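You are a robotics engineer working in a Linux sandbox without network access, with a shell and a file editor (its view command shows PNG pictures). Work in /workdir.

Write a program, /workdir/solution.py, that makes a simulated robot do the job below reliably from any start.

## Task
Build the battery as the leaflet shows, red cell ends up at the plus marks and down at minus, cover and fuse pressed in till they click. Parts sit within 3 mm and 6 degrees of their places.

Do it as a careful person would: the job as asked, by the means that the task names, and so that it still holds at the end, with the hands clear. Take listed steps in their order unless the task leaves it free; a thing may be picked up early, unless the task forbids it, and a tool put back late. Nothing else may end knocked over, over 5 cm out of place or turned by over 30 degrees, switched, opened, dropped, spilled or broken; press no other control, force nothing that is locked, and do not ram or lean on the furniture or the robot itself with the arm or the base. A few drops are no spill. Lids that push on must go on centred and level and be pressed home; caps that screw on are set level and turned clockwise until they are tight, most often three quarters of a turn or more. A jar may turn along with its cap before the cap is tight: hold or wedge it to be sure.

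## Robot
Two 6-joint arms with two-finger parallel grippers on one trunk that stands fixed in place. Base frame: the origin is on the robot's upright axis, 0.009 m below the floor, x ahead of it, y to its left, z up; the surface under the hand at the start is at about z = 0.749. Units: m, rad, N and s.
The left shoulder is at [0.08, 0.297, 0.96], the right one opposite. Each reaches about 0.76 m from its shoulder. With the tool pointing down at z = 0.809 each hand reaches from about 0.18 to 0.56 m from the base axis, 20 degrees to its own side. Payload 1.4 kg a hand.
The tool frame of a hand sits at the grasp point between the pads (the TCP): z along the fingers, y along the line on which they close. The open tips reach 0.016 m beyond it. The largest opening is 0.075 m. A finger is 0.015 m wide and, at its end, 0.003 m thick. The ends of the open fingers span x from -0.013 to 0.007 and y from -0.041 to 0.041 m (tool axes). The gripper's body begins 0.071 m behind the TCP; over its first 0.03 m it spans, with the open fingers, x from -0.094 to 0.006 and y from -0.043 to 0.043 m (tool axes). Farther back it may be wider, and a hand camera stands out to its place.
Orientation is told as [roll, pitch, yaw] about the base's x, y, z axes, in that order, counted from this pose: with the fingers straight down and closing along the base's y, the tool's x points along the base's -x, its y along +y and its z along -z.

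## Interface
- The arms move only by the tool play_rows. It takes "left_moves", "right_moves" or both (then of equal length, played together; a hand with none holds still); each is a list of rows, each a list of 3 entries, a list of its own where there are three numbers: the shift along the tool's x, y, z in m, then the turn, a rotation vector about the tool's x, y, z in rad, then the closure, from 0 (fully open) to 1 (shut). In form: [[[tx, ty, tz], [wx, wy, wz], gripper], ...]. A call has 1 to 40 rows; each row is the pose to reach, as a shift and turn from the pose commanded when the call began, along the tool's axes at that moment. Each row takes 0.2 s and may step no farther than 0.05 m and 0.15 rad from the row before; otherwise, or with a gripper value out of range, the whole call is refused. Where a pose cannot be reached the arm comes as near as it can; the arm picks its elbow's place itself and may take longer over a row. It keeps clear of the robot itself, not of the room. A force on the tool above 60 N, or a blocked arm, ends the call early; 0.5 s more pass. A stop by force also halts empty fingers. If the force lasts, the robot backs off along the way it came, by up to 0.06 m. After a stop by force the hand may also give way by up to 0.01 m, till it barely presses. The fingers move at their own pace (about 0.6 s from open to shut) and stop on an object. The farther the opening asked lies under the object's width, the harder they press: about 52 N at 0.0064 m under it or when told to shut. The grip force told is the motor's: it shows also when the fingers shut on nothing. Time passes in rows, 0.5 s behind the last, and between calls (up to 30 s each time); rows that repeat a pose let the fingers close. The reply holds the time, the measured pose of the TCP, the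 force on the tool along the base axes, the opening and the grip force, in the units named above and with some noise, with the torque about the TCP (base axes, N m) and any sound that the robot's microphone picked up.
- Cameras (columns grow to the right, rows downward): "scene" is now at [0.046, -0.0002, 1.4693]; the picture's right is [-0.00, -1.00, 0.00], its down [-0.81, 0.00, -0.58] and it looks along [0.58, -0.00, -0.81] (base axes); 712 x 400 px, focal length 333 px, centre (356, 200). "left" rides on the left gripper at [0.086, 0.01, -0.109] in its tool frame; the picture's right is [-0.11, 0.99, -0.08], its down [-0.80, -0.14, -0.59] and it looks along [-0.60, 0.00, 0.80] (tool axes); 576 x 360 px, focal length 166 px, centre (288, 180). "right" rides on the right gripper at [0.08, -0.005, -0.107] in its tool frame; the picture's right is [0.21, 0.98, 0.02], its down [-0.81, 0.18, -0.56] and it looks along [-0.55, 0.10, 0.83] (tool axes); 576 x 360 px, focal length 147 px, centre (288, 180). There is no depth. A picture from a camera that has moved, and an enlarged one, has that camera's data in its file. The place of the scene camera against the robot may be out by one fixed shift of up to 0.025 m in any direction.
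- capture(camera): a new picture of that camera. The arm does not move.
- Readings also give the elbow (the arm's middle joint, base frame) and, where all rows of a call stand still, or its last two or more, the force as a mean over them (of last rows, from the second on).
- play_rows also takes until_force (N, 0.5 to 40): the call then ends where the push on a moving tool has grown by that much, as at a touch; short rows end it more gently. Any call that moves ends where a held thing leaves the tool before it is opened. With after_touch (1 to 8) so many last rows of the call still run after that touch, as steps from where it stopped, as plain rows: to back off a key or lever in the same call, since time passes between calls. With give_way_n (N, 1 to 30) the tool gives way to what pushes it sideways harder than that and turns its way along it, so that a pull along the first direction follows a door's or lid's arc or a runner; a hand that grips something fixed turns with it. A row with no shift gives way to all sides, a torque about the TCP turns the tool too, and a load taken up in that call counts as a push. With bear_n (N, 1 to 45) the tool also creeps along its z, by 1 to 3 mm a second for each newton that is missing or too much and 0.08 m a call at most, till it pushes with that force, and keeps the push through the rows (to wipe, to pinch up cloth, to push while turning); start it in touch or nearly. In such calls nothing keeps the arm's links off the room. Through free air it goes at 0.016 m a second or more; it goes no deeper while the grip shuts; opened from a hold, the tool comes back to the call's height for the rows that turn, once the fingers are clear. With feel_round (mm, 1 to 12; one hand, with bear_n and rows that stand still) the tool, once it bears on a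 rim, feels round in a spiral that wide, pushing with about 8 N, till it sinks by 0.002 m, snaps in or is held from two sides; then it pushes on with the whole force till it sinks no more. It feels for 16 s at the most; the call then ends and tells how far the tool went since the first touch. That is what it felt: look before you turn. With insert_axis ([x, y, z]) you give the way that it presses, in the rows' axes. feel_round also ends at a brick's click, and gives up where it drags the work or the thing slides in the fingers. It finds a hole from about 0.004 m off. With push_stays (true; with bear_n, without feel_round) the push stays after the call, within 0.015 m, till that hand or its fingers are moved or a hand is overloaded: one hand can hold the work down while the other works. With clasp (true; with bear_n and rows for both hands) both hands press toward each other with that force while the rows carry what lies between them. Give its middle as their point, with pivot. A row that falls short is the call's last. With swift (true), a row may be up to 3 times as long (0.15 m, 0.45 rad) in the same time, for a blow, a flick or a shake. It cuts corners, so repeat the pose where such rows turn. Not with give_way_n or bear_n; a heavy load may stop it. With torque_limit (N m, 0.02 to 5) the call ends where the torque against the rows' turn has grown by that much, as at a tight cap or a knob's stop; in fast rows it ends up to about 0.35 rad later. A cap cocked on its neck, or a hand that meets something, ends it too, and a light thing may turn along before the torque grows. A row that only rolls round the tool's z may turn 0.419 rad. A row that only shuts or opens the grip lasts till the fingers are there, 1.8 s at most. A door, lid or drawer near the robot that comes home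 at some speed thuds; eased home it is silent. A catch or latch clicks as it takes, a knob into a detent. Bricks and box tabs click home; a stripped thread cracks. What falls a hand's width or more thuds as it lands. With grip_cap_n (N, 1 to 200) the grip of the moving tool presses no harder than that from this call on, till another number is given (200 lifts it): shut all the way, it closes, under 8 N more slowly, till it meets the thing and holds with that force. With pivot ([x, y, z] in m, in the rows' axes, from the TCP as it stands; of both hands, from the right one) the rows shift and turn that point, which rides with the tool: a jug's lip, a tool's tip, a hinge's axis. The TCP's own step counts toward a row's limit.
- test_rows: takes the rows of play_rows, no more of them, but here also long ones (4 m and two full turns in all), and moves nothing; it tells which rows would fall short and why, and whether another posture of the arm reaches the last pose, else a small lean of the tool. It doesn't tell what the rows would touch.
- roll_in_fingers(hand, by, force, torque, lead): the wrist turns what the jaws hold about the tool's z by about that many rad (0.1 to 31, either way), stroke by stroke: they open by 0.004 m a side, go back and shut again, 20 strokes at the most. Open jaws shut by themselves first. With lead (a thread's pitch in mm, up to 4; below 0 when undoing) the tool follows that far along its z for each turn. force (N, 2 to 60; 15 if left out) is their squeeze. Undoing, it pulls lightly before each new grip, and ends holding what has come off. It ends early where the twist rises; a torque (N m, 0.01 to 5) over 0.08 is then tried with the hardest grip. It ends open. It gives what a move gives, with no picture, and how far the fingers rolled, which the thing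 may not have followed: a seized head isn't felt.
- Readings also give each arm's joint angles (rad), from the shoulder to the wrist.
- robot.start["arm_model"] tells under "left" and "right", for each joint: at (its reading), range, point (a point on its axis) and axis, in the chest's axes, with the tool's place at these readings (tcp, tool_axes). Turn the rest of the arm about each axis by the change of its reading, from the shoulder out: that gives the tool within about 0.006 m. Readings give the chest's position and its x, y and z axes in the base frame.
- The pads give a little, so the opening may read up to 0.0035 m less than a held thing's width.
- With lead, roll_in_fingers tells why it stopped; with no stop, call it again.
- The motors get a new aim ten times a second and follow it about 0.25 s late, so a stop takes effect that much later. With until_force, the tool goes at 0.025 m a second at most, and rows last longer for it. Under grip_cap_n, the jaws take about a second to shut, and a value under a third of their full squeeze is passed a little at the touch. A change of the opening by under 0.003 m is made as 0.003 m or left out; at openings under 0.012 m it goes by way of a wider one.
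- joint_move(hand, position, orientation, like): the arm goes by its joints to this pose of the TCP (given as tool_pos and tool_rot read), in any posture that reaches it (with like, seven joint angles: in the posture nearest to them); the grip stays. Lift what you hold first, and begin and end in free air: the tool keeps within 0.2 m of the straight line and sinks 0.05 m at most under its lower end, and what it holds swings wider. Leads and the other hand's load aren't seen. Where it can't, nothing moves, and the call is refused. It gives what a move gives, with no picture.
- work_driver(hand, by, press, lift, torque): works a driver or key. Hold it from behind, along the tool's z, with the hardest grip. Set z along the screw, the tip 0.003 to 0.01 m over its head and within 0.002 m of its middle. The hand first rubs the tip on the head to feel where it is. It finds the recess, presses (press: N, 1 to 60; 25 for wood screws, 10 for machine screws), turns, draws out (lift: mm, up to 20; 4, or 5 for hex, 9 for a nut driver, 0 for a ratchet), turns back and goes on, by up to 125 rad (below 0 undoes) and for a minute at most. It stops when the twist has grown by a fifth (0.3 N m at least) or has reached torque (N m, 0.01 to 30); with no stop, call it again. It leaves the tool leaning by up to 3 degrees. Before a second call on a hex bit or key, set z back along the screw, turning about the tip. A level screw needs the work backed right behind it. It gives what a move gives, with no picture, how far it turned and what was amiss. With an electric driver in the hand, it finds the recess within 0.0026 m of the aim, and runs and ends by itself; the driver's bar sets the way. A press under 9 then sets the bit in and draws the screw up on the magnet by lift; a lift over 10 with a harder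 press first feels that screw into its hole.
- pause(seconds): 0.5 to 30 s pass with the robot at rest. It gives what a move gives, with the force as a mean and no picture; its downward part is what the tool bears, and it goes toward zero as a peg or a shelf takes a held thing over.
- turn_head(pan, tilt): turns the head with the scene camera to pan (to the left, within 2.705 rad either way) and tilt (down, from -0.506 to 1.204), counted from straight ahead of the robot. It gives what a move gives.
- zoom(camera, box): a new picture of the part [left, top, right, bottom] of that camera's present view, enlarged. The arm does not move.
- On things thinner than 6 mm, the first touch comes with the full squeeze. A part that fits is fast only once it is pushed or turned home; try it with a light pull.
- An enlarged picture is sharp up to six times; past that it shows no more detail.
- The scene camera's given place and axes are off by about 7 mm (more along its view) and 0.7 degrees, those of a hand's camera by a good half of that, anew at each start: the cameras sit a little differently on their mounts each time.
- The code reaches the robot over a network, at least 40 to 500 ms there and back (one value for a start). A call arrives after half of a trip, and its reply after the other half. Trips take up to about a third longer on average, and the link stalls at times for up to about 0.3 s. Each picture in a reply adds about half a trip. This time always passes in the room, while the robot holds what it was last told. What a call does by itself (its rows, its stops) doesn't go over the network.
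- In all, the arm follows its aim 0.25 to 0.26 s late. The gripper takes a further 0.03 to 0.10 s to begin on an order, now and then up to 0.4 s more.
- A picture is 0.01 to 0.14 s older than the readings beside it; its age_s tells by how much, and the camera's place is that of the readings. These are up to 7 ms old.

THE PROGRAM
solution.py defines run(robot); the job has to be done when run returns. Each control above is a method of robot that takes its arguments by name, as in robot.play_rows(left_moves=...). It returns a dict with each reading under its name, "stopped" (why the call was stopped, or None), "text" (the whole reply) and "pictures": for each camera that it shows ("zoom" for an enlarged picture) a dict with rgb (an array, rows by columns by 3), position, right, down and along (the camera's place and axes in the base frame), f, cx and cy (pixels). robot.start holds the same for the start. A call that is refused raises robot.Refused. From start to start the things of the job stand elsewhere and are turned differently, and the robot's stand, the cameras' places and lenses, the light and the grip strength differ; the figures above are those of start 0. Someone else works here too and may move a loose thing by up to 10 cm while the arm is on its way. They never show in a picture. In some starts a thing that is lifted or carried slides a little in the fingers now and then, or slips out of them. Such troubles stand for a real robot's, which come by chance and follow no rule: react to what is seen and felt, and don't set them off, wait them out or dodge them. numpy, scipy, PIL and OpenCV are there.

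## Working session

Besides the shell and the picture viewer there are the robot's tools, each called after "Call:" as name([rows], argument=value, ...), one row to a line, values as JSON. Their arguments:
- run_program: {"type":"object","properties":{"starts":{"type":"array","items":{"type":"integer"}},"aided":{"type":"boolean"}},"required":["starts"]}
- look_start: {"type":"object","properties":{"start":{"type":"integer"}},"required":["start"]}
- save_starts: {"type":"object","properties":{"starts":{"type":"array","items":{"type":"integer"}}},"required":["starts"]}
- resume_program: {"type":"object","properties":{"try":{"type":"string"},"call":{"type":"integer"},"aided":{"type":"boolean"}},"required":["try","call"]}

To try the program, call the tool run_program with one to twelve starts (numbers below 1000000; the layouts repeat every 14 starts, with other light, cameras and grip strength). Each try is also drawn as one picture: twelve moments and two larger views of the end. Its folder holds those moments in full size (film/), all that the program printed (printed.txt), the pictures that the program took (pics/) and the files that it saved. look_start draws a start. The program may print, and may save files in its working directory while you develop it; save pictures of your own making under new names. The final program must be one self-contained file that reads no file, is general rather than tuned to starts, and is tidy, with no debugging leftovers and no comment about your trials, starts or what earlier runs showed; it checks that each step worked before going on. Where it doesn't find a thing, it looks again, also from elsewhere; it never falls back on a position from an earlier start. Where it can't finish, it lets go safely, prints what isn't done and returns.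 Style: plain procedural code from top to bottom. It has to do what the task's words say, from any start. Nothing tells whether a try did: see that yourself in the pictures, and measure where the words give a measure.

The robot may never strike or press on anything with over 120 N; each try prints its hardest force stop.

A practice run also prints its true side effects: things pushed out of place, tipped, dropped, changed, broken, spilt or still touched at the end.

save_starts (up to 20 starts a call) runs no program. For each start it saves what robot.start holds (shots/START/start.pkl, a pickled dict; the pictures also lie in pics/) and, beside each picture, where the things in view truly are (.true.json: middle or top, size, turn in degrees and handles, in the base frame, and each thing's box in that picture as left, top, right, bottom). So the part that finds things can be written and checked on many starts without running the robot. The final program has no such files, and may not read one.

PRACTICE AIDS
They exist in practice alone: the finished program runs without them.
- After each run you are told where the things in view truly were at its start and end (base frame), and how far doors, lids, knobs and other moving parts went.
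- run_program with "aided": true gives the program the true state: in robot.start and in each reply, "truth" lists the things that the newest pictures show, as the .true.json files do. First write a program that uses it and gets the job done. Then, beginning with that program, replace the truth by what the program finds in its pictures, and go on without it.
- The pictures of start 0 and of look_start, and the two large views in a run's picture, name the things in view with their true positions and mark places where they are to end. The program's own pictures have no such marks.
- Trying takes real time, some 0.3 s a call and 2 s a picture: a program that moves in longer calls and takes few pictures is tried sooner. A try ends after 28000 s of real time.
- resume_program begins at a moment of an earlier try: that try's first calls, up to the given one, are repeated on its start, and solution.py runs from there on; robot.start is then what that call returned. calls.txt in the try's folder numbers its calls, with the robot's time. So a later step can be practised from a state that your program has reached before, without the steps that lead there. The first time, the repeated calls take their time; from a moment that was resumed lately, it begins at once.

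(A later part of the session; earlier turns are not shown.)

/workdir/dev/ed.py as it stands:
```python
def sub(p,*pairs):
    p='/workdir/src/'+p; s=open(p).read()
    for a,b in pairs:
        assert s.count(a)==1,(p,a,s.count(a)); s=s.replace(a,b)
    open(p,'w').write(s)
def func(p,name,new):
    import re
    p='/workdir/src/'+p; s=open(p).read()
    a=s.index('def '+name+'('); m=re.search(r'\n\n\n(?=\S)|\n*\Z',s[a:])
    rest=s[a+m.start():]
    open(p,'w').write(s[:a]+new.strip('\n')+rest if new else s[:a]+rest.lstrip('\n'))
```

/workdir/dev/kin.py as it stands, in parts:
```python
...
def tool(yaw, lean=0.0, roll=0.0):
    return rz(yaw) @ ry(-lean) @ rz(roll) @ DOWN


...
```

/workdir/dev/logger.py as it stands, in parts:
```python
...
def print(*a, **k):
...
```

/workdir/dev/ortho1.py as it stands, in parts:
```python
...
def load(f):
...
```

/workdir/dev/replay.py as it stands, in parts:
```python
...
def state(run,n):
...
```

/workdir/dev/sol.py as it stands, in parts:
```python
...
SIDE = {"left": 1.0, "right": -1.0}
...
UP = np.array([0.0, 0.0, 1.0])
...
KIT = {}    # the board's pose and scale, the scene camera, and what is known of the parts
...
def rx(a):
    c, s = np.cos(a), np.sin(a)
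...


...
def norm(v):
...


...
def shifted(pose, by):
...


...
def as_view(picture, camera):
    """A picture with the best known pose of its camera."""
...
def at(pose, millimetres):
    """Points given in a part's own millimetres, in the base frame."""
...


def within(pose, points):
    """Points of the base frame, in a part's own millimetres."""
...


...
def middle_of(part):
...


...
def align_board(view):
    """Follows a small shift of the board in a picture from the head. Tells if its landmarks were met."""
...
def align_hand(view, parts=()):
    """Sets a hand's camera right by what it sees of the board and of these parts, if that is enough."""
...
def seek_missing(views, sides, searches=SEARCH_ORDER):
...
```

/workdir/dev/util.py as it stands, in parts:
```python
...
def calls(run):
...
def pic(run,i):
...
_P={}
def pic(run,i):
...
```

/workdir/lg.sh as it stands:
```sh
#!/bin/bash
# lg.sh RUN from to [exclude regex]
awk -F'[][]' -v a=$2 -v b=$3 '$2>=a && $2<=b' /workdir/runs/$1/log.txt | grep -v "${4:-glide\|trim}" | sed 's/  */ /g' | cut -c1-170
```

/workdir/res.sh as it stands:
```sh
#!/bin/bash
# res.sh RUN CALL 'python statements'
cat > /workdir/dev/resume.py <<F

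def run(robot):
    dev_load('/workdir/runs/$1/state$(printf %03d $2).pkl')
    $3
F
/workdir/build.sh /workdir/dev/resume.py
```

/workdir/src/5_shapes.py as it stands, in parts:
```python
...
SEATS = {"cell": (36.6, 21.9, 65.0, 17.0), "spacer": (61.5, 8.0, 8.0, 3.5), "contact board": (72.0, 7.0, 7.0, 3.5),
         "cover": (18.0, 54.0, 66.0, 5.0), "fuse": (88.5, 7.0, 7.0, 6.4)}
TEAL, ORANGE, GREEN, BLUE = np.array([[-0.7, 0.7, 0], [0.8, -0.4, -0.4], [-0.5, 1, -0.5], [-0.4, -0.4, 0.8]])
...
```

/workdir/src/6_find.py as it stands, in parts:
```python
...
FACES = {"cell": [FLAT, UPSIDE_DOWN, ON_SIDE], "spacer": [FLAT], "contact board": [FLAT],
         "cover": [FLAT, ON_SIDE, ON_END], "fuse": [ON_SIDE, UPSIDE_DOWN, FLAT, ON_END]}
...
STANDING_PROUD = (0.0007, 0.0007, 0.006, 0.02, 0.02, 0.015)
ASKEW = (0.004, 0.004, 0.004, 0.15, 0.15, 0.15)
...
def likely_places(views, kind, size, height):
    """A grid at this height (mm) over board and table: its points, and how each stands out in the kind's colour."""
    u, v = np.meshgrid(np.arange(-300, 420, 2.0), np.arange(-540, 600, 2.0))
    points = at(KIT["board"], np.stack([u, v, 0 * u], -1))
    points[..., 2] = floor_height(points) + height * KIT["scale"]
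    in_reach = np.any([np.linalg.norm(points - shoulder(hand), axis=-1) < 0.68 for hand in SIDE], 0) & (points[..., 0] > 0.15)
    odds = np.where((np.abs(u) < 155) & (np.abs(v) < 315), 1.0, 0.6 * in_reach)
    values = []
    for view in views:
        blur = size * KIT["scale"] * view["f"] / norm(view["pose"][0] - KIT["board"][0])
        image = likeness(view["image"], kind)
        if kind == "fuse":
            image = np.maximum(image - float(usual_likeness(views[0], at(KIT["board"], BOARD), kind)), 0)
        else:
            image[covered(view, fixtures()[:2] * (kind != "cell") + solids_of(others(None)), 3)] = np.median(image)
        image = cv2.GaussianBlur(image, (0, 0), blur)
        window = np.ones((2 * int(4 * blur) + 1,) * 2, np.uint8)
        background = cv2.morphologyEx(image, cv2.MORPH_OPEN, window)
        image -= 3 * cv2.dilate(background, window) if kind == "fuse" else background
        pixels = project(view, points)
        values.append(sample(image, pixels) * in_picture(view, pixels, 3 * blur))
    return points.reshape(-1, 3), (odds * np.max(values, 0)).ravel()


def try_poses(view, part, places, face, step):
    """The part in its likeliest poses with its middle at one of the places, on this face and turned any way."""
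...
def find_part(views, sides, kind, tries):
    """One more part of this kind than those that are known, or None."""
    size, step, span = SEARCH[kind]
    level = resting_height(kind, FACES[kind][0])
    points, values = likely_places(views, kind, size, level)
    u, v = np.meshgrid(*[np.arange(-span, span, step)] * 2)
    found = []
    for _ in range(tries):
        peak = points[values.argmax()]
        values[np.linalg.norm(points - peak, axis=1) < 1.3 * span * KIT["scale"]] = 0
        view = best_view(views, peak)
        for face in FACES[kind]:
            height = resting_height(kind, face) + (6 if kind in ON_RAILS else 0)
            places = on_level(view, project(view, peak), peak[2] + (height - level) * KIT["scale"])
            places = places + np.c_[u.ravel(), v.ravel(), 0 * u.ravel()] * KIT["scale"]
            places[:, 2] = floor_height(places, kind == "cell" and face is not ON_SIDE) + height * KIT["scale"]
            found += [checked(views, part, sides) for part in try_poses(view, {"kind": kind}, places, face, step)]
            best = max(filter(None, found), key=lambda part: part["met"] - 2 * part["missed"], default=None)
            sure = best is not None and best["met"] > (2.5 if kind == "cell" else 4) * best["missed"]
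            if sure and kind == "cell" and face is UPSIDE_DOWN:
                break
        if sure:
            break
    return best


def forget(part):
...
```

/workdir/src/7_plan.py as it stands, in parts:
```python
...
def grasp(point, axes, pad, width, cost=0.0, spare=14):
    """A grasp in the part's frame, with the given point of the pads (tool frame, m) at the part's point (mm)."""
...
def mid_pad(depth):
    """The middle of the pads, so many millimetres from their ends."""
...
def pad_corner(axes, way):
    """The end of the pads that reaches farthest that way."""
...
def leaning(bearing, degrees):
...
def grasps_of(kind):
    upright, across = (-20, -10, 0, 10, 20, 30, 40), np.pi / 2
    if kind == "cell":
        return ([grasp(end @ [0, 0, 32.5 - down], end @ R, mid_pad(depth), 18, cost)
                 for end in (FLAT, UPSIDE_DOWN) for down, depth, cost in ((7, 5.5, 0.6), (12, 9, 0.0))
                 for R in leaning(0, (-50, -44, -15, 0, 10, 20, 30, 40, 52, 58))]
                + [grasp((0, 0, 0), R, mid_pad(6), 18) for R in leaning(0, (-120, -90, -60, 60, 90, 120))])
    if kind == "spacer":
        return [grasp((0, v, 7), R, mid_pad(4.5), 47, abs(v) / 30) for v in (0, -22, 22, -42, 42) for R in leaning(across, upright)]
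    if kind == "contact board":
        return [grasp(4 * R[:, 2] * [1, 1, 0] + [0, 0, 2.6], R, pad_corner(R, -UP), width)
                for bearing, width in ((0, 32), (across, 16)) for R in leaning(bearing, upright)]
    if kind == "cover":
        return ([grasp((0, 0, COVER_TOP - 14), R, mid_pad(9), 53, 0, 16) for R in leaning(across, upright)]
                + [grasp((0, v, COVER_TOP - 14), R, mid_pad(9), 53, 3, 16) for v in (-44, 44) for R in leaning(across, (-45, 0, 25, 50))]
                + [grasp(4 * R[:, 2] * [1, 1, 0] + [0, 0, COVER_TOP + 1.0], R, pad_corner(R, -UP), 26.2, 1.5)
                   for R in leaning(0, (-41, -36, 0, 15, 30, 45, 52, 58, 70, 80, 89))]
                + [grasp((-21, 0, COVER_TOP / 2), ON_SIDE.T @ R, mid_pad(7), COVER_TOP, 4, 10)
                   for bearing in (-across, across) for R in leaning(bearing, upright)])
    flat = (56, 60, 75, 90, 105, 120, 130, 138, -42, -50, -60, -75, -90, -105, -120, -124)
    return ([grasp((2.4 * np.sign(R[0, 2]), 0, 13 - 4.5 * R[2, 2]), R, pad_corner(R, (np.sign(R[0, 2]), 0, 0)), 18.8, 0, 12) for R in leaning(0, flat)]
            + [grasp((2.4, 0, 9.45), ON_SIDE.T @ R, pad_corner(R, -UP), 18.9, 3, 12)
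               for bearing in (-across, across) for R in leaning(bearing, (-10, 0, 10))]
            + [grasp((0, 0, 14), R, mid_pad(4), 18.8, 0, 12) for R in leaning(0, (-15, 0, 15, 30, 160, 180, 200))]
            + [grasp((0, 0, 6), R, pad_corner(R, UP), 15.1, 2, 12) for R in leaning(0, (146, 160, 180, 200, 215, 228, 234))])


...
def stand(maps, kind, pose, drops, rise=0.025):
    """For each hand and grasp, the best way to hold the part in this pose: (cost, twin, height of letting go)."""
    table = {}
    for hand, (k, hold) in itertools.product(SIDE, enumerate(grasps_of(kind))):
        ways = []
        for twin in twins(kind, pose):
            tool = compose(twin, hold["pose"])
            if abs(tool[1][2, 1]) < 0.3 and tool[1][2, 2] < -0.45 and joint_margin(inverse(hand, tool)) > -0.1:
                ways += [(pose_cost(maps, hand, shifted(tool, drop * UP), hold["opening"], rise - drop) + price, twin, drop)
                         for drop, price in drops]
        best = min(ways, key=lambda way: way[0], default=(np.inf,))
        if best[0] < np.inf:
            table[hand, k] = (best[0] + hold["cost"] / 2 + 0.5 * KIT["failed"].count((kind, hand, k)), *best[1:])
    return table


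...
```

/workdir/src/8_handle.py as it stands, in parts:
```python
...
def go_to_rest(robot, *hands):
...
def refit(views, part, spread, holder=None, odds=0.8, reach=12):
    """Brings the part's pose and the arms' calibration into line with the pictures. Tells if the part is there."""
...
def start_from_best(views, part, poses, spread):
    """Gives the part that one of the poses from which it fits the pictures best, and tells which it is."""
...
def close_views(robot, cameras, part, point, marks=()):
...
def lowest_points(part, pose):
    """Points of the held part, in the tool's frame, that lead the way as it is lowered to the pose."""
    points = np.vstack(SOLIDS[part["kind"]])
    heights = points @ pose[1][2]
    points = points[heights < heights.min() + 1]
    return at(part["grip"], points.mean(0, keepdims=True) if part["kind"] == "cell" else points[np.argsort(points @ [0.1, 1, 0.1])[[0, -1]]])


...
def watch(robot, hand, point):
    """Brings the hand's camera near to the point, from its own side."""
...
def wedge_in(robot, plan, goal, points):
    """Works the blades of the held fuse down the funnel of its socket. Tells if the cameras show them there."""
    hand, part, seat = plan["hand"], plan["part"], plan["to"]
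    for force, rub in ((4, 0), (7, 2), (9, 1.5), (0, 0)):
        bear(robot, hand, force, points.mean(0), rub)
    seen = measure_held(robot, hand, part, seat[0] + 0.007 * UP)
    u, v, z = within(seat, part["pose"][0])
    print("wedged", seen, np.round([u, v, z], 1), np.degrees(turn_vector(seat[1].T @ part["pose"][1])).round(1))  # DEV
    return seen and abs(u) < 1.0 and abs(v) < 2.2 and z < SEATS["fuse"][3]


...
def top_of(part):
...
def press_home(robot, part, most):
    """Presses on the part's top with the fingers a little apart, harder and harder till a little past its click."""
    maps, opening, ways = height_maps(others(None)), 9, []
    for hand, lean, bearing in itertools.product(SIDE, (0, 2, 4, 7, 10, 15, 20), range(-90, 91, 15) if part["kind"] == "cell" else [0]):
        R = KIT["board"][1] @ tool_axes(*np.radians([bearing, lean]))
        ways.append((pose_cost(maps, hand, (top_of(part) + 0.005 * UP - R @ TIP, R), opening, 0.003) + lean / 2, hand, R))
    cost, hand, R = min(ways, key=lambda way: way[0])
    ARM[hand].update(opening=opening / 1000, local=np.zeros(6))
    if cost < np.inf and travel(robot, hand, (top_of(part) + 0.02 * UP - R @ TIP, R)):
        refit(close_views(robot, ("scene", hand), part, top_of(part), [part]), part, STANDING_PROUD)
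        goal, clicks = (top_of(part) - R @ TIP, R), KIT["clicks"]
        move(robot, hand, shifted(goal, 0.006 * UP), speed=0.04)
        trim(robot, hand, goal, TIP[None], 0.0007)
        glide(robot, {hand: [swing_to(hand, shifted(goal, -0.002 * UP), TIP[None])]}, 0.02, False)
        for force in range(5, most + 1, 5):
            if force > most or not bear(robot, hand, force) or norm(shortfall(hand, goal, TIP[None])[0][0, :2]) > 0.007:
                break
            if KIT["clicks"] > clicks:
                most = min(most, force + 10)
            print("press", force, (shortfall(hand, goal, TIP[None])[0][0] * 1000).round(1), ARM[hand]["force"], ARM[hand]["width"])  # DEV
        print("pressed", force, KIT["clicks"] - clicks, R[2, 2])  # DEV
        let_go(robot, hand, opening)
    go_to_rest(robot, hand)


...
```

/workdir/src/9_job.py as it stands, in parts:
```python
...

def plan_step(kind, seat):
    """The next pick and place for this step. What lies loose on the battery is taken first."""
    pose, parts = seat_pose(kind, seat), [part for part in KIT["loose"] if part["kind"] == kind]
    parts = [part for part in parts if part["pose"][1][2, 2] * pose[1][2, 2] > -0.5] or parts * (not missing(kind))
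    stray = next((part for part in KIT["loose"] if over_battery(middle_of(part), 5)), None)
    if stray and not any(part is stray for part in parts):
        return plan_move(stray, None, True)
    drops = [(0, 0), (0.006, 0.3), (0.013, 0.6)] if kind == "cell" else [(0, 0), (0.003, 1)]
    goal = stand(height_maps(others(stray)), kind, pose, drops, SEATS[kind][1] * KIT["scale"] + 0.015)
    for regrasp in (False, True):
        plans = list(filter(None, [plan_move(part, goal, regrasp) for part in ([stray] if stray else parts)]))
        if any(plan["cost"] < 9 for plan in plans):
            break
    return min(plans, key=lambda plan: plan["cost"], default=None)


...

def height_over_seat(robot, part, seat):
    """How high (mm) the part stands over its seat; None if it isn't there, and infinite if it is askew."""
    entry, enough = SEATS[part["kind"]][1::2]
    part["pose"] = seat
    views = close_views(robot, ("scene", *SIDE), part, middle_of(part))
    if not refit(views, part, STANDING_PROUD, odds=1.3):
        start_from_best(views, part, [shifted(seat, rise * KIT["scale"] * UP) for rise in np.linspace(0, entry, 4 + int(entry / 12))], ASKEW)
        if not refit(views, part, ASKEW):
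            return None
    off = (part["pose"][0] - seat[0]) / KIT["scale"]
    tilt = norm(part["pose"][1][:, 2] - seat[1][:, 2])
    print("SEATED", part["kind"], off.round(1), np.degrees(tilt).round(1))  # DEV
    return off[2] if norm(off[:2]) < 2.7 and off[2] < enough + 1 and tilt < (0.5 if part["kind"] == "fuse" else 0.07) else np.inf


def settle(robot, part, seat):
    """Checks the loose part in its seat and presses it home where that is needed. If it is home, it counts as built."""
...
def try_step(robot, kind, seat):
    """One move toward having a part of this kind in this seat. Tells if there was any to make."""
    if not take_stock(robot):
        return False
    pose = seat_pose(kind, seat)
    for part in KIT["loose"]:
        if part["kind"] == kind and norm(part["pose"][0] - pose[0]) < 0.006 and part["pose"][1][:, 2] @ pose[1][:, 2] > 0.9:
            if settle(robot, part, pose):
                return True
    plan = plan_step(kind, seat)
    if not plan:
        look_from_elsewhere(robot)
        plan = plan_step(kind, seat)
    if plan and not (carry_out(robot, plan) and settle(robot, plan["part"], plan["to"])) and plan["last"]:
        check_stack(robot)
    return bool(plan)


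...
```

```bash
cd /workdir
cat > dev/x.py <<'E'
from replay import *
I=[]
for run,ns in (('112',(687,688,689)),('114',(582,583,584))):
    r='/workdir/runs/030_start'+run
    row=[]
    for n in ns:
        im=pic(r,n)['rgb'];h,w=im.shape[:2]
        row.append(cv2.resize(im[h//2-50:h//2+50,w//2-60:w//2+60],None,fx=2,fy=2,interpolation=cv2.INTER_CUBIC))
    I.append(np.hstack(row))
im=pic('/workdir/runs/030_start116',748)['rgb']
cv2.imwrite('/workdir/a.png',np.hstack([np.vstack(I),im])[:,:,::-1])
E
cd dev; python3 x.py; cd ..; ./lg.sh 030_start116 745 790 "glide\|trim\|slide" | cut -c1-150
```

```text
[747] fit fuse s0/29 s177/214 l0/29 l151/216 r5/29 r117/169 moved [-0. 0. -0.7] [-0.4 0. 0.2] [ -9. 6. -0. 2. -7. -16.]
[747] guesses [-0.63 -0.61 -0.64 -0.49]
[747] fit fuse s6/52 s190/229 l7/54 l170/235 r5/58 r134/191 moved [-0.5 0.7 -1.5] [-4.4 13.1 0.2] [ -9. 6. 1. 1. -8. -17.]
[747] The fuse is not in its seat.
[747] STATE 13
[750] lost fuse [ -1. -0. 108.]
[752] found fuse [-109. 31. 9.] [1. 0.02 0. ] 116 39 0.21
[762] STATE 13
[775] STATE built
```

View /workdir/a.png

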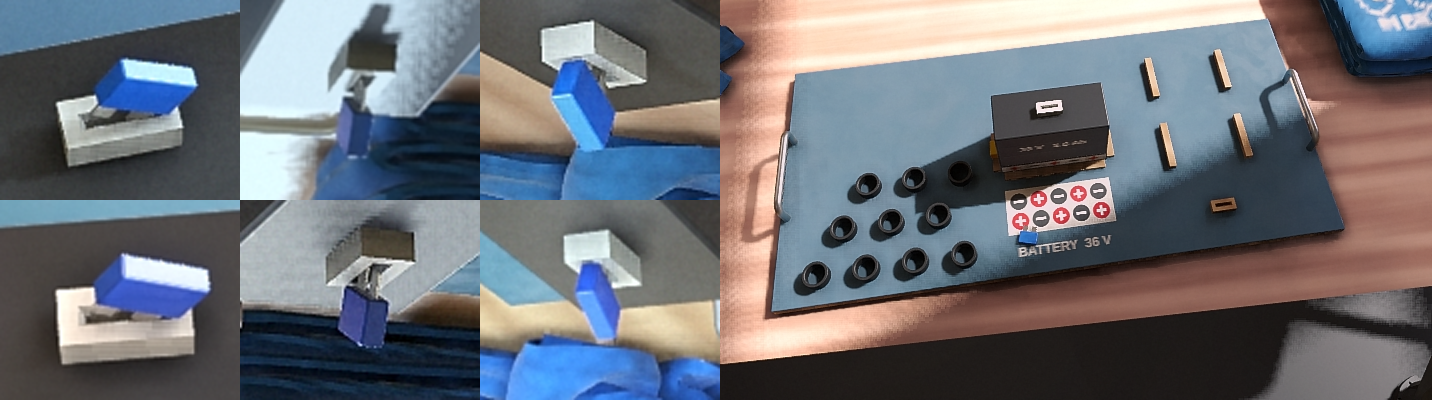

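```bash
cd /workdir && ./lg.sh 030_start114 584 600 | cut -c1-120;  ./lg.sh 030_start115 682 697 | cut -c1-120; ./lg.sh 025_start0 3 25 | cut -c1-120; ./lg.sh 030_start112 689 689
```

```text
[584] fit fuse s14/46 s190/201 l27/53 l170/211 r21/52 r243/271 moved [-0.3 -3.3 5.4] [ 4.9 0.4 -1.3] [ -4. 6. -3. 0. -6.
[584] guesses [0.49 0.35 0.12 0.17]
[584] fit fuse s35/54 s189/199 l41/63 l169/212 r47/50 r238/267 moved [-0.6 0.7 6.3] [28.7 2. 0.6] [-4. 6. -3. 1. -5. -9.
[584] SEATED fuse [-0.5 0.7 6.1] 28.5
[587] fit fuse s38/43 s149/158 r48/57 r141/153 moved [-0.6 0.2 1.4] [1.6 0.4 0.2] [-2. -4. 2. 3. 1. -1.]
[593] press 5 [-1.5 0.1 -3.3] [0.3 0.2 2.6] 0.0101
[594] press 10 [-2. 0. -2.6] [0.6 0.1 5.8] 0.0101
[595] press 15 [-2. 0.4 -1.3] [-0.9 -0.5 10. ] 0.0101
[596] press 20 [-1.9 -0. 0.8] [-0.6 0.8 15.5] 0.0101
[597] TEXT heard: snap
[597] press 25 [-2. -5.4 6.5] [-1.1 -0.5 20.3] 0.0099
[598] press 30 [-0.6 -4.6 8.9] [-0.8 -0.2 26.9] 0.0099
[599] press 35 [ 0.9 -4.2 13.6] [ 0.3 0.8 29.7] 0.0099
[599] pressed 40 1 -1.0
[682] fit fuse s46/46 s211/214 l37/53 l208/221 r50/52 r210/239 moved [-0.4 0. 5.1] [-0.8 -2.6 -0.3] [ 0. 5. -0. -3. -1. 
[682] SEATED fuse [-0.4 0. 5.1] 2.7
[685] fit fuse s26/26 s162/166 r44/47 r146/155 moved [ 0. -0.2 -0.3] [-0.3 0.8 -0.6] [-0. -0. -4. 2. -5. -1.]
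[688] press 5 [-0.4 0.8 -1. ] [ 0. -1. 2.3] 0.0097
[689] press 10 [-0.3 0.7 -0.5] [-0.2 0.2 7.1] 0.0097
[690] press 15 [-1.1 0.8 -0.1] [ 1.8 -0.3 14. ] 0.0097
[691] press 20 [-1.5 1. 0.5] [ 0.8 0. 16.4] 0.0097
[692] press 25 [-2.1 1.7 2.1] [-0.6 -0.8 21.4] 0.0097
[693] press 30 [-0.6 2.9 4.4] [ 0.6 0.2 26.3] 0.0097
[694] TEXT heard: snap
[694] press 35 [ 0.2 3.4 11.6] [ 0.6 0. 29.3] 0.0097
[695] press 40 [ 0. 3.8 12.5] [ 0.3 -0.6 36.4] 0.0097
[696] press 45 [ 0. 3.8 13. ] [-0.2 0.2 41. ] 0.0097
[696] pressed 50 1 -1.0
[5] fit fuse s16/44 s182/235 l31/47 l210/253 r16/51 r269/310 moved [-0.3 1.9 4.3] [-5.8 1.3 2.9] [-4. 2. 2. -3. -8. -6.]
[5] guesses [0.51 0.51 0.49 0.22]
[5] fit fuse s45/48 s179/232 l35/46 l205/250 r54/64 r272/313 moved [-0.2 -0.4 4.9] [-20.4 3.4 1. ] [-3. 2. 3. -4. -8. -6
[5] SEATED fuse [-0.2 -0.4 4.7] 20.5
[8] fit fuse s29/30 s130/165 r50/56 r129/163 moved [-1.2 -0.1 2.1] [-0.7 1.4 -0.7] [-1. -1. -0. -0. -4. -2.]
[12] press 5 [-0.3 0.2 -0.1] [-1.6 -0.9 2.5] 0.0099
[13] press 10 [-0.5 0.4 0.9] [-0.3 0.1 5.7] 0.0099
[14] press 15 [-0. 0.5 1.7] [-0.2 0.2 11.6] 0.0099
[15] press 20 [0.4 0.6 2.7] [-1.5 -2.2 16.7] 0.0099
[16] press 25 [0.8 6.3 5.1] [-0.6 -0.6 22.6] 0.0105
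[17] TEXT heard: snap
[17] pressed 30 1 -0.9993908270190958
[24] fit fuse s40/44 s179/225 l27/44 l202/248 r45/46 r240/282 moved [-0.3 -0.1 0.9] [-1.5 0.1 1.3] [-1. 2. 4. -4. -7. -3
[24] SEATED fuse [-0.3 -0.1 0.9] 1.5
[24] True
[689] fit fuse s16/46 s183/259 l16/51 l239/271 r20/51 r154/176 moved [ 0.5 -4.4 4.9] [ 4.6 0.1 -1.6] [ -7. 13. -7. 2. -7. -14.]
[689] guesses [ 0.49 0.49 0.48 -0.01]
[689] fit fuse s43/55 s187/257 l22/65 l239/272 r47/54 r152/171 moved [-0.8 0.5 4.4] [31.4 2.2 -0.1] [ -7. 14. -7. 3. -6. -13.]
[689] SEATED fuse [-0.7 0.5 6.6] 31.1
[689] The fuse is not in its seat.
[689] STATE 13
```

```bash
cd /workdir && cat > dev/x.py <<'E'
import json,glob,collections
D=collections.defaultdict(list)
for s in range(54):
    T=[x for f in glob.glob(f'/workdir/shots/{s}/pics/*.true.json') for x in json.load(open(f))['things'] if x['name']=='blade fuse']
    D[s%14].append((T[0]['tilt'],round(1000*(T[0]['foot_top_z'][1]-T[0]['foot_top_z'][0]))) if T else None)
for k,v in D.items(): print(k,v)
E
python3 dev/x.py; cat > dev/x.py <<'E'
from replay import *
run='/workdir/runs/030_start116'
state(run,747)
V=[as_view(pic(run,i),'scene') for i in (748,749,750)]
S=[as_view(pic(run,i),pic(run,i)['name']) for i in (751,752)]
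align_board(V[0])
for v in S: align_hand(v)
KIT['loose']=[]
ch=sol.checked
def c2(*a):
    r=ch(*a)
    if r: print(within(KIT['board'],middle_of(r)).round(),r['pose'][1][2].round(1),r['pose'][1][:,2].round(1),r['met'],r['missed'])
    return r
sol.checked=c2
seek_missing(V,S)
E
cd dev; python3 x.py
```

```text
0 [(90, 5), (90, 5), (90, 5), (90, 5)]
1 [(90, 5), (90, 5), (90, 5), (90, 5)]
2 [(90, 6), (90, 6), (90, 6), (90, 6)]
3 [(90, 6), (90, 6), (90, 6), (90, 6)]
4 [(180, 20), (180, 20), (90, 6), (180, 20)]
5 [(90, 6), (90, 6), (90, 6), (90, 6)]
6 [(90, 5), (90, 5), (90, 5), (90, 5)]
7 [(90, 5), (90, 5), (90, 5), (90, 5)]
8 [(90, 6), (90, 6), (90, 6), (90, 6)]
9 [(90, 6), (90, 6), (90, 6), (90, 6)]
10 [(90, 6), (90, 6), (90, 6), (90, 6)]
11 [(90, 5), (90, 5), (90, 5), (90, 5)]
12 [(90, 5), (90, 5), (90, 5)]
13 [(90, 6), None, (90, 6)]
[-102.   38.    2.] [-1.  0. -0.] [-1.   0.3 -0. ] 93 44
[-102.   38.    2.] [-1.  0. -0.] [-1.   0.3 -0. ] 97 40
[-103.   38.    2.] [-1.  0.  0.] [ 1.  -0.2  0. ] 89 59
[-103.   38.    2.] [-1.  0.  0.] [ 1.  -0.2  0. ] 89 59
[-102.   37.    6.] [ 0. -0. -1.] [ 0.  0. -1.] 81 67
[-102.   37.    6.] [-0. -0. -1.] [ 0.  0. -1.] 82 72
[-102.   37.    6.] [-0. -0. -1.] [ 0.  0. -1.] 86 67
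[-108.   38.   13.] [-0. -0.  1.] [-0. -0.  1.] 72 46
[-108.   38.   13.] [-0. -0.  1.] [-0. -0.  1.] 73 44
[-108.   38.   13.] [-0. -0.  1.] [-0. -0.  1.] 73 47
[-101.   41.    9.] [ 0.  1. -0.] [ 0.6 -0.8 -0. ] 92 57
[-109.   33.    9.] [ 0.  1. -0.] [ 0.9 -0.5 -0. ] 99 51
[-108.   33.    9.] [0. 1. 0.] [ 0.8 -0.5  0. ] 101 45
[-102.   38.    2.] [-1.  0. -0.] [ 1.  -0.1 -0. ] 89 58
[-103.   38.    2.] [-1.  0. -0.] [ 1.  -0.1 -0. ] 90 57
[-102.   38.    2.] [-1. -0. -0.] [-1.   0.2 -0. ] 96 43
[-102.   38.    2.] [-1. -0. -0.] [-1.   0.2 -0. ] 96 43
[-108.   38.   13.] [-0. -0.  1.] [-0. -0.  1.] 75 45
[-108.   38.   13.] [-0. -0.  1.] [-0. -0.  1.] 72 46
[-108.   38.   13.] [-0. -0.  1.] [-0. -0.  1.] 76 44
[-101.   42.    9.] [ 0.  1. -0.] [ 0.7 -0.7 -0. ] 84 65
[-104.   32.    2.] [-1. -0. -0.] [-1.   0.1 -0. ] 93 46
[-104.   32.    2.] [-1. -0.  0.] [-1.   0.1  0. ] 94 46
[-110.   30.    6.] [-0. -0. -1.] [ 0.  0. -1.] 96 57
[-110.   30.    6.] [-0. -0. -1.] [ 0.  0. -1.] 94 59
[-103.   30.    6.] [-0.  0. -1.] [-0.  0. -1.] 87 66
[-113.   30.   13.] [0. 0. 1.] [ 0. -0.  1.] 50 65
[-109.   31.    9.] [-0.  1.  0.] [1. 0. 0.] 115 40
[-108.   33.    9.] [ 0.  1. -0.] [ 0.9 -0.5 -0. ] 108 40
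[-108.   33.    9.] [ 0.  1. -0.] [ 0.8 -0.5 -0. ] 105 41
[-108.   32.    9.] [-0.  1. -0.] [-1.   0.3 -0. ] 84 49
[-102.   38.    2.] [-1.  0. -0.] [-1.   0.3 -0. ] 96 41
[-102.   38.    2.] [-1.  0. -0.] [-1.   0.3 -0. ] 94 43
[-102.   38.    2.] [-1. -0. -0.] [-1.   0.2 -0. ] 95 44
[-102.   38.    2.] [-1.  0. -0.] [ 1.  -0.2 -0. ] 91 57
[-102.   37.    6.] [-0. -0. -1.] [ 0.  0. -1.] 84 70
[-102.   37.    6.] [-0. -0. -1.] [ 0.  0. -1.] 86 67
[-102.   37.    6.] [-0. -0. -1.] [ 0.  0. -1.] 85 64
[-106.   38.   13.] [-0.  0.  1.] [ 0. -0.  1.] 62 50
[-106.   38.   13.] [-0.  0.  1.] [ 0. -0.  1.] 57 54
[-108.   38.   13.] [0. 0. 1.] [-0. -0.  1.] 69 48
[-101.   41.    9.] [ 0.  1. -0.] [ 0.6 -0.8 -0. ] 86 63
[-102.   41.    9.] [0. 1. 0.] [-0.4  0.9  0. ] 71 57
[-103.   38.    2.] [-1.  0.  0.] [ 1.  -0.1  0. ] 90 57
[-103.   38.    2.] [-1.  0.  0.] [ 1.  -0.1  0. ] 85 62
[-103.   38.    2.] [-1.  0.  0.] [ 1.  -0.2  0. ] 92 56
[-108.   38.   13.] [-0. -0.  1.] [-0. -0.  1.] 64 56
[-108.   38.   13.] [-0. -0.  1.] [-0. -0.  1.] 65 53
[-108.   38.   13.] [-0. -0.  1.] [-0. -0.  1.] 65 55
[-108.   35.    9.] [0. 1. 0.] [ 0.6 -0.8  0. ] 84 64
[-110.   30.    6.] [-0. -0. -1.] [ 0.  0. -1.] 97 56
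[-111.   30.    6.] [-0. -0. -1.] [ 0.  0. -1.] 89 64
[-110.   29.    6.] [-0.  0. -1.] [-0.  0. -1.] 93 61
[-110.   38.   13.] [-0.  0.  1.] [ 0. -0.  1.] 58 53
[-109.   35.    9.] [0. 1. 0.] [ 0.6 -0.8  0. ] 84 64
[-109.   31.    9.] [0. 1. 0.] [1. 0. 0.] 108 41
found fuse [-109.   31.    9.] [1.   0.02 0.  ] 115 40 0.21
```

```bash
cd /workdir && cp -r src dev/src_c8 && cat > dev/x.py <<'E'
from ed import *
sub('5_shapes.py',('"fuse": (88.5, 7.0, 7.0, 6.4)}','''"fuse": (88.5, 7.0, 7.0, 7.2)}
# Set upright on the catch of its socket, the fuse would topple. Leaning, it has one blade deep in the slot.
FUSE_LEANING = np.array([0, 0.8, 2.2]), rx(0.3)'''))
sub('6_find.py',
('''        for face in FACES[kind]:
''','''        for rank, face in enumerate(FACES[kind]):
'''),
('''try_poses(view, {"kind": kind}, places, face, step)]''','''try_poses(view, {"kind": kind, "doubt": 15 * rank * (kind == "fuse")}, places, face, step)]'''),
('''part["met"] - 2 * part["missed"], default''','''part["met"] - 2 * part["missed"] - part["doubt"], default'''))
sub('7_plan.py',("abs(tool[1][2, 1]) < 0.3 and","abs(tool[1][2, 1]) < 0.35 and"),
('''for R in leaning(0, (146, 160, 180, 200, 215, 228, 234))])''','''for R in leaning(0, (146, 160, 180, 200, 215, 228, 234))]
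            + [grasp((0, 0, 14), R, mid_pad(3), 4.6, 6) for R in leaning(across, (-142, -40, 0, 55, 128))])'''))
sub('8_handle.py',("    heights = points @ pose[1][2]\n","    heights = points[:, 2] * np.sign(pose[1][2, 2])\n"),
('''    u, v, z = within(seat, part["pose"][0])
''','''    u, v, z = within((seat[0], KIT["board"][1]), part["pose"][0])
'''),
('''abs(v) < 2.2 and z < SEATS["fuse"][3]''','''abs(v) < 2.5 and z + FUSE_LEANING[0][2] < SEATS["fuse"][3]'''),
('''        for force in range(5, most + 1, 5):
''','''        leeway = 0.007 + norm((top_of(part) - part["pose"][0])[:2])
        for force in range(5, most + 1, 5):
'''),("[0][0, :2]) > 0.007:","[0][0, :2]) > leeway:"))
sub('9_job.py',
('''    drops = [(0, 0), (0.006''','''    if kind == "fuse":
        pose = at(pose, FUSE_LEANING[0]), pose[1] @ FUSE_LEANING[1]
    drops = [(0, 0), (0.006'''),
('''def plan_step(kind, seat):''','''def look_closer(robot, part):
    """Has the part found afresh, with a near picture from a hand."""
    middle = middle_of(part)
    hand = "left" if middle[1] > 0 else "right"
    watch(robot, hand, np.r_[middle[:2], KIT["board"][0][2] + 0.1])
    KIT["near_views"] = close_views(robot, [hand], part, middle)
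    go_to_rest(robot, hand)
    forget(part)


def plan_step(kind, seat):'''),
('''    if not plan:
        look_from''','''    if not plan:
        for part in [part for part in KIT["loose"] if part["kind"] == kind][:1]:
            look_closer(robot, part)
        look_from'''),
('settle(robot, plan["part"], plan["to"])','settle(robot, plan["part"], pose)'),
('pose[1][:, 2] > 0.9:','pose[1][:, 2] > 0.8:'))
func('9_job.py','height_over_seat','''def height_over_seat(robot, part, seat):
    """How high (mm) the part stands over its seat; None if it isn't there, and infinite if it is askew."""
    (entry, enough), fuse = SEATS[part["kind"]][1::2], part["kind"] == "fuse"
    part["pose"] = seat
    views = close_views(robot, ("scene", *SIDE), part, middle_of(part))
    if not refit(views, part, STANDING_PROUD, odds=1.3):
        poses = [shifted(seat, rise * KIT["scale"] * UP) for rise in np.linspace(0, entry, 4 + int(entry / 12))]
        start_from_best(views, part, poses + fuse * [(poses[2][0], seat[1] @ rx(lean)) for lean in (-0.45, 0.45)], ASKEW)
        if not refit(views, part, ASKEW):
            return None
    off, axis = within(seat, part["pose"][0]), part["pose"][1][:, 2] @ seat[1]
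    print("SEATED", part["kind"], off.round(1), np.degrees(np.arcsin(axis[:2])).round(1))  # DEV
    upright = np.all(np.abs(axis[:2]) < ((0.25, 0.6) if fuse else 0.06))
    return (part["pose"][0] - seat[0])[2] / KIT["scale"] if upright and norm(off[:2]) < 2.7 + fuse and abs(off[2]) < enough + 1 else np.inf
''')
E
cd dev && python3 x.py && cd .. && ./build.sh && X=0.38 python3 dev/t_plan.py | sed 's/ \.//g; s/spa:[^ ]* con:[^ ]*//'; ls runs/030_start119/state* runs/030_start112/state6* | tail -12
```

```text
_start0 -0.028 16s  cov:lw55,10>10,c3.1 fus:lw19,48>-45,d3,c8.4
_start1 -0.07 21s  cov:lw25,-1>-1,c11.1*75,185 cov:lw25,-45>45,c6.4 fus:rw18,-15>-15,c9.9*-90,-115 fus:lw18,48>-45,d3,c7.1
_start2 -0.029 18s  cov:lw55,10>10,c3.3 fus:rw20,-15>-15,c9.7*-95,-240 fus:rw20,-34>58,d3,c6.6
_start3 -0.085 24s  cov:lw26,-1>-1,c13.2*75,185 cov:rw26,49>-41,c8.9*-100,-92 cov:rw53,0>0,c2.7 fus:rw19,-15>-15,c15.2*-95,-240 fus:rw19,-30>61,c12.6
_start5 -0.085 19s  cov:lw55,20>20,c3.2 fus:rw19,0>0,c9.4*-90,-115 fus:rw19,-34>58,d3,c6.3
_start7 -0.108 19s  cov:lw27,-38>52,c7.6 fus:rw20,0>0,c12.5*-90,-115 fus:rw19,-34>58,d3,c6.4
_start8 -0.045 19s  cov:lw72,10>10,c13.0*75,130 cov:lw27,-32>58,c6.7 fus:rw19,-15>-15,c9.6*-95,-240 fus:rw19,-34>58,d3,c6.5
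_start9 -0.077 15s  cov:rw72,29>30,c14.7*75,130 cov:rw27,-32>58,c7.1 fus:rw19,-34>58,d3,c6.3
start10 -0.104 14s  cov:lw55,20>20,c3.3 fus:rw19,-34>58,d3,c6.3
start11 -0.111 19s  cov:rw27,49>-41,c8.7*-90,-115 cov:rw55,0>0,c2.8 fus:rw20,-10>-10,c12.5*-90,-115 fus:rw19,-34>58,d3,c6.5
start12 -0.147 17s  cov:rw54,20>20,c3.4 fus:rw19,-15>-15,c10.5*-90,-115 fus:rw19,-34>58,c7.5
start13 -0.043 32s STRAY cel:lw18,30>30,c3.1*-103,-30 cel:lw18,0>0,c7.7*-103,-30 cel:rw18,-30>60,c5.4  cov:rw26,49>-41,c8.9*-100,-92 cov:rw53,10>10,c2.7 fus:rw19,-10>-10,c19.3*-95,-240 fus:rw19,-34>58,c12.7
runs/030_start119/state382.pkl
runs/030_start119/state415.pkl
runs/030_start119/state447.pkl
runs/030_start119/state478.pkl
runs/030_start119/state573.pkl
runs/030_start119/state593.pkl
runs/030_start119/state645.pkl
runs/030_start119/state716.pkl
runs/030_start119/state739.pkl
runs/030_start119/state835.pkl
runs/030_start119/state856.pkl
runs/030_start119/state931.pkl
```

```bash
cd /workdir && cat > dev/x.py <<'E'
from ed import *
sub('7_plan.py',('''    return ([grasp((2.4 * np.sign(R[0, 2]), 0, 13 - 4.5 * R[2, 2]), R, pad_corner(R, (np.sign(R[0, 2]), 0, 0)), 18.8, 0, 12) for R in leaning(0, flat)]
''','''    return ([grasp((2.4 * np.sign(R[0, 2]), 0, np.interp(R[2, 2], (-0.5, 0, 0.75), (17.3, 13, 9.6))), R,
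                   pad_corner(R, (np.sign(R[0, 2]), 0, 0)), 18.8, 0, 12) for R in leaning(0, flat)]
'''))
E
cd dev && python3 x.py && cd .. && ./build.sh && X=0.38 python3 dev/t_plan.py 0 1 3 13 | sed 's/ \.//g; s/spa:[^ ]* con:[^ ]*//'; ./res.sh 030_start119 593 'build(robot)'
```

```text
_start0 -0.028 15s  cov:lw55,10>10,c3.1 fus:lw19,40>-52,d3,c8.1
_start1 -0.07 19s  cov:lw25,-1>-1,c11.1*75,185 cov:lw25,-45>45,c6.4 fus:rw18,-15>-15,c8.6*-100,-92 fus:rw18,-34>58,d3,c5.6
_start3 -0.085 20s  cov:lw26,-1>-1,c13.2*75,185 cov:rw26,49>-41,c8.9*-100,-92 cov:rw53,0>0,c2.7 fus:rw19,-15>-15,c8.2*-95,-240 fus:rw19,-30>61,d3,c5.6
start13 -0.043 29s STRAY cel:lw18,30>30,c3.1*-103,-30 cel:lw18,0>0,c7.7*-103,-30 cel:rw18,-30>60,c5.4  cov:rw26,49>-41,c8.9*-100,-92 cov:rw53,10>10,c2.7 fus:rw19,-10>-10,c12.4*-95,-240 fus:rw19,-30>61,d3,c5.8
```

Call:
resume_program(try="030_start119", call=593)

```text
start 119: the program ran to its end; ended at 1879 s after 598 calls; force stops 0; side effects: pack board was pushed out of place; picture: runs/031_start119/film.png
truly, at the start (base frame, m): battery cell middle [0.416, 0.003, 0.788], turned 130.0 degrees; battery cell middle [0.429, 0.034, 0.788], turned -40.0 degrees; battery cell middle [0.394, 0.086, 0.788], turned -22.0 degrees; battery cell middle [0.391, 0.237, 0.776], turned -126.0 degrees; battery cell middle [0.461, 0.032, 0.788], turned -7.0 degrees; battery cell middle [0.436, 0.077, 0.788], turned -127.0 degrees; battery cell middle [0.468, 0.113, 0.788], turned 148.0 degrees; battery cell middle [0.487, 0.002, 0.788], turned -38.0 degrees; battery cell middle [0.506, 0.06, 0.788], turned -137.0 degrees; battery cell middle [0.503, 0.112, 0.788], turned -141.0 degrees; cell spacer middle [0.5, -0.279, 0.768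], turned -179.0 degrees; contact board middle [0.61, -0.294, 0.766], turned 102.0 degrees; battery cover middle [0.586, 0.107, 0.782], turned -68.0 degrees; blade fuse middle [0.444, -0.224, 0.757], turned 100.0 degrees; battery base middle [0.537, -0.093, 0.768], turned -87.0 degrees; battery kit board middle [0.537, -0.098, 0.767], turned -87.0 degrees
truly, at the end (base frame, m): battery cell middle [0.387, -0.084, 0.792], turned 103.0 degrees; battery cell middle [0.365, -0.086, 0.792], turned -67.0 degrees; battery cell middle [0.389, -0.107, 0.792], turned 12.0 degrees; battery cell middle [0.363, -0.063, 0.792], turned -150.0 degrees; battery cell middle [0.386, -0.062, 0.792], turned -79.0 degrees; battery cell middle [0.366, -0.108, 0.792], turned 121.0 degrees; battery cell middle [0.391, -0.152, 0.792], turned -91.0 degrees; battery cell middle [0.39, -0.13, 0.792], turned -122.0 degrees; cell spacer middle [0.377, -0.108, 0.828], turned -87.0 degrees; contact board middle [0.377, -0.108, 0.834], turned -87.0 degrees; battery cover middle [0.377, -0.108, 0.813], turned 93.0 degrees; blade fuse middle [0.377, -0.107, 0.855], turned 93.0 degrees; blue t-shirt middle [0.482, 0.397, 0.774], its own corners (two of the hem, then the upper outer ends) [[0.405, 0.386, 0.744], [0.476, 0.4, 0.744], [0.538, 0.299, 0.743], [0.424, 0.47, 0.743]], the middle of its top edge [0.568, 0.378, 0.747], 20% lying open; folded blue t-shirt middle [0.528, -0.567, 0.794], turned -87.0 degrees; folded blue t-shirt middle [0.529, -0.566, 0.773], turned -86.0 degrees; folded blue t-shirt middle [0.533, -0.574, 0.752], turned -88.0 degrees
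real s 1619 cpu 90
```

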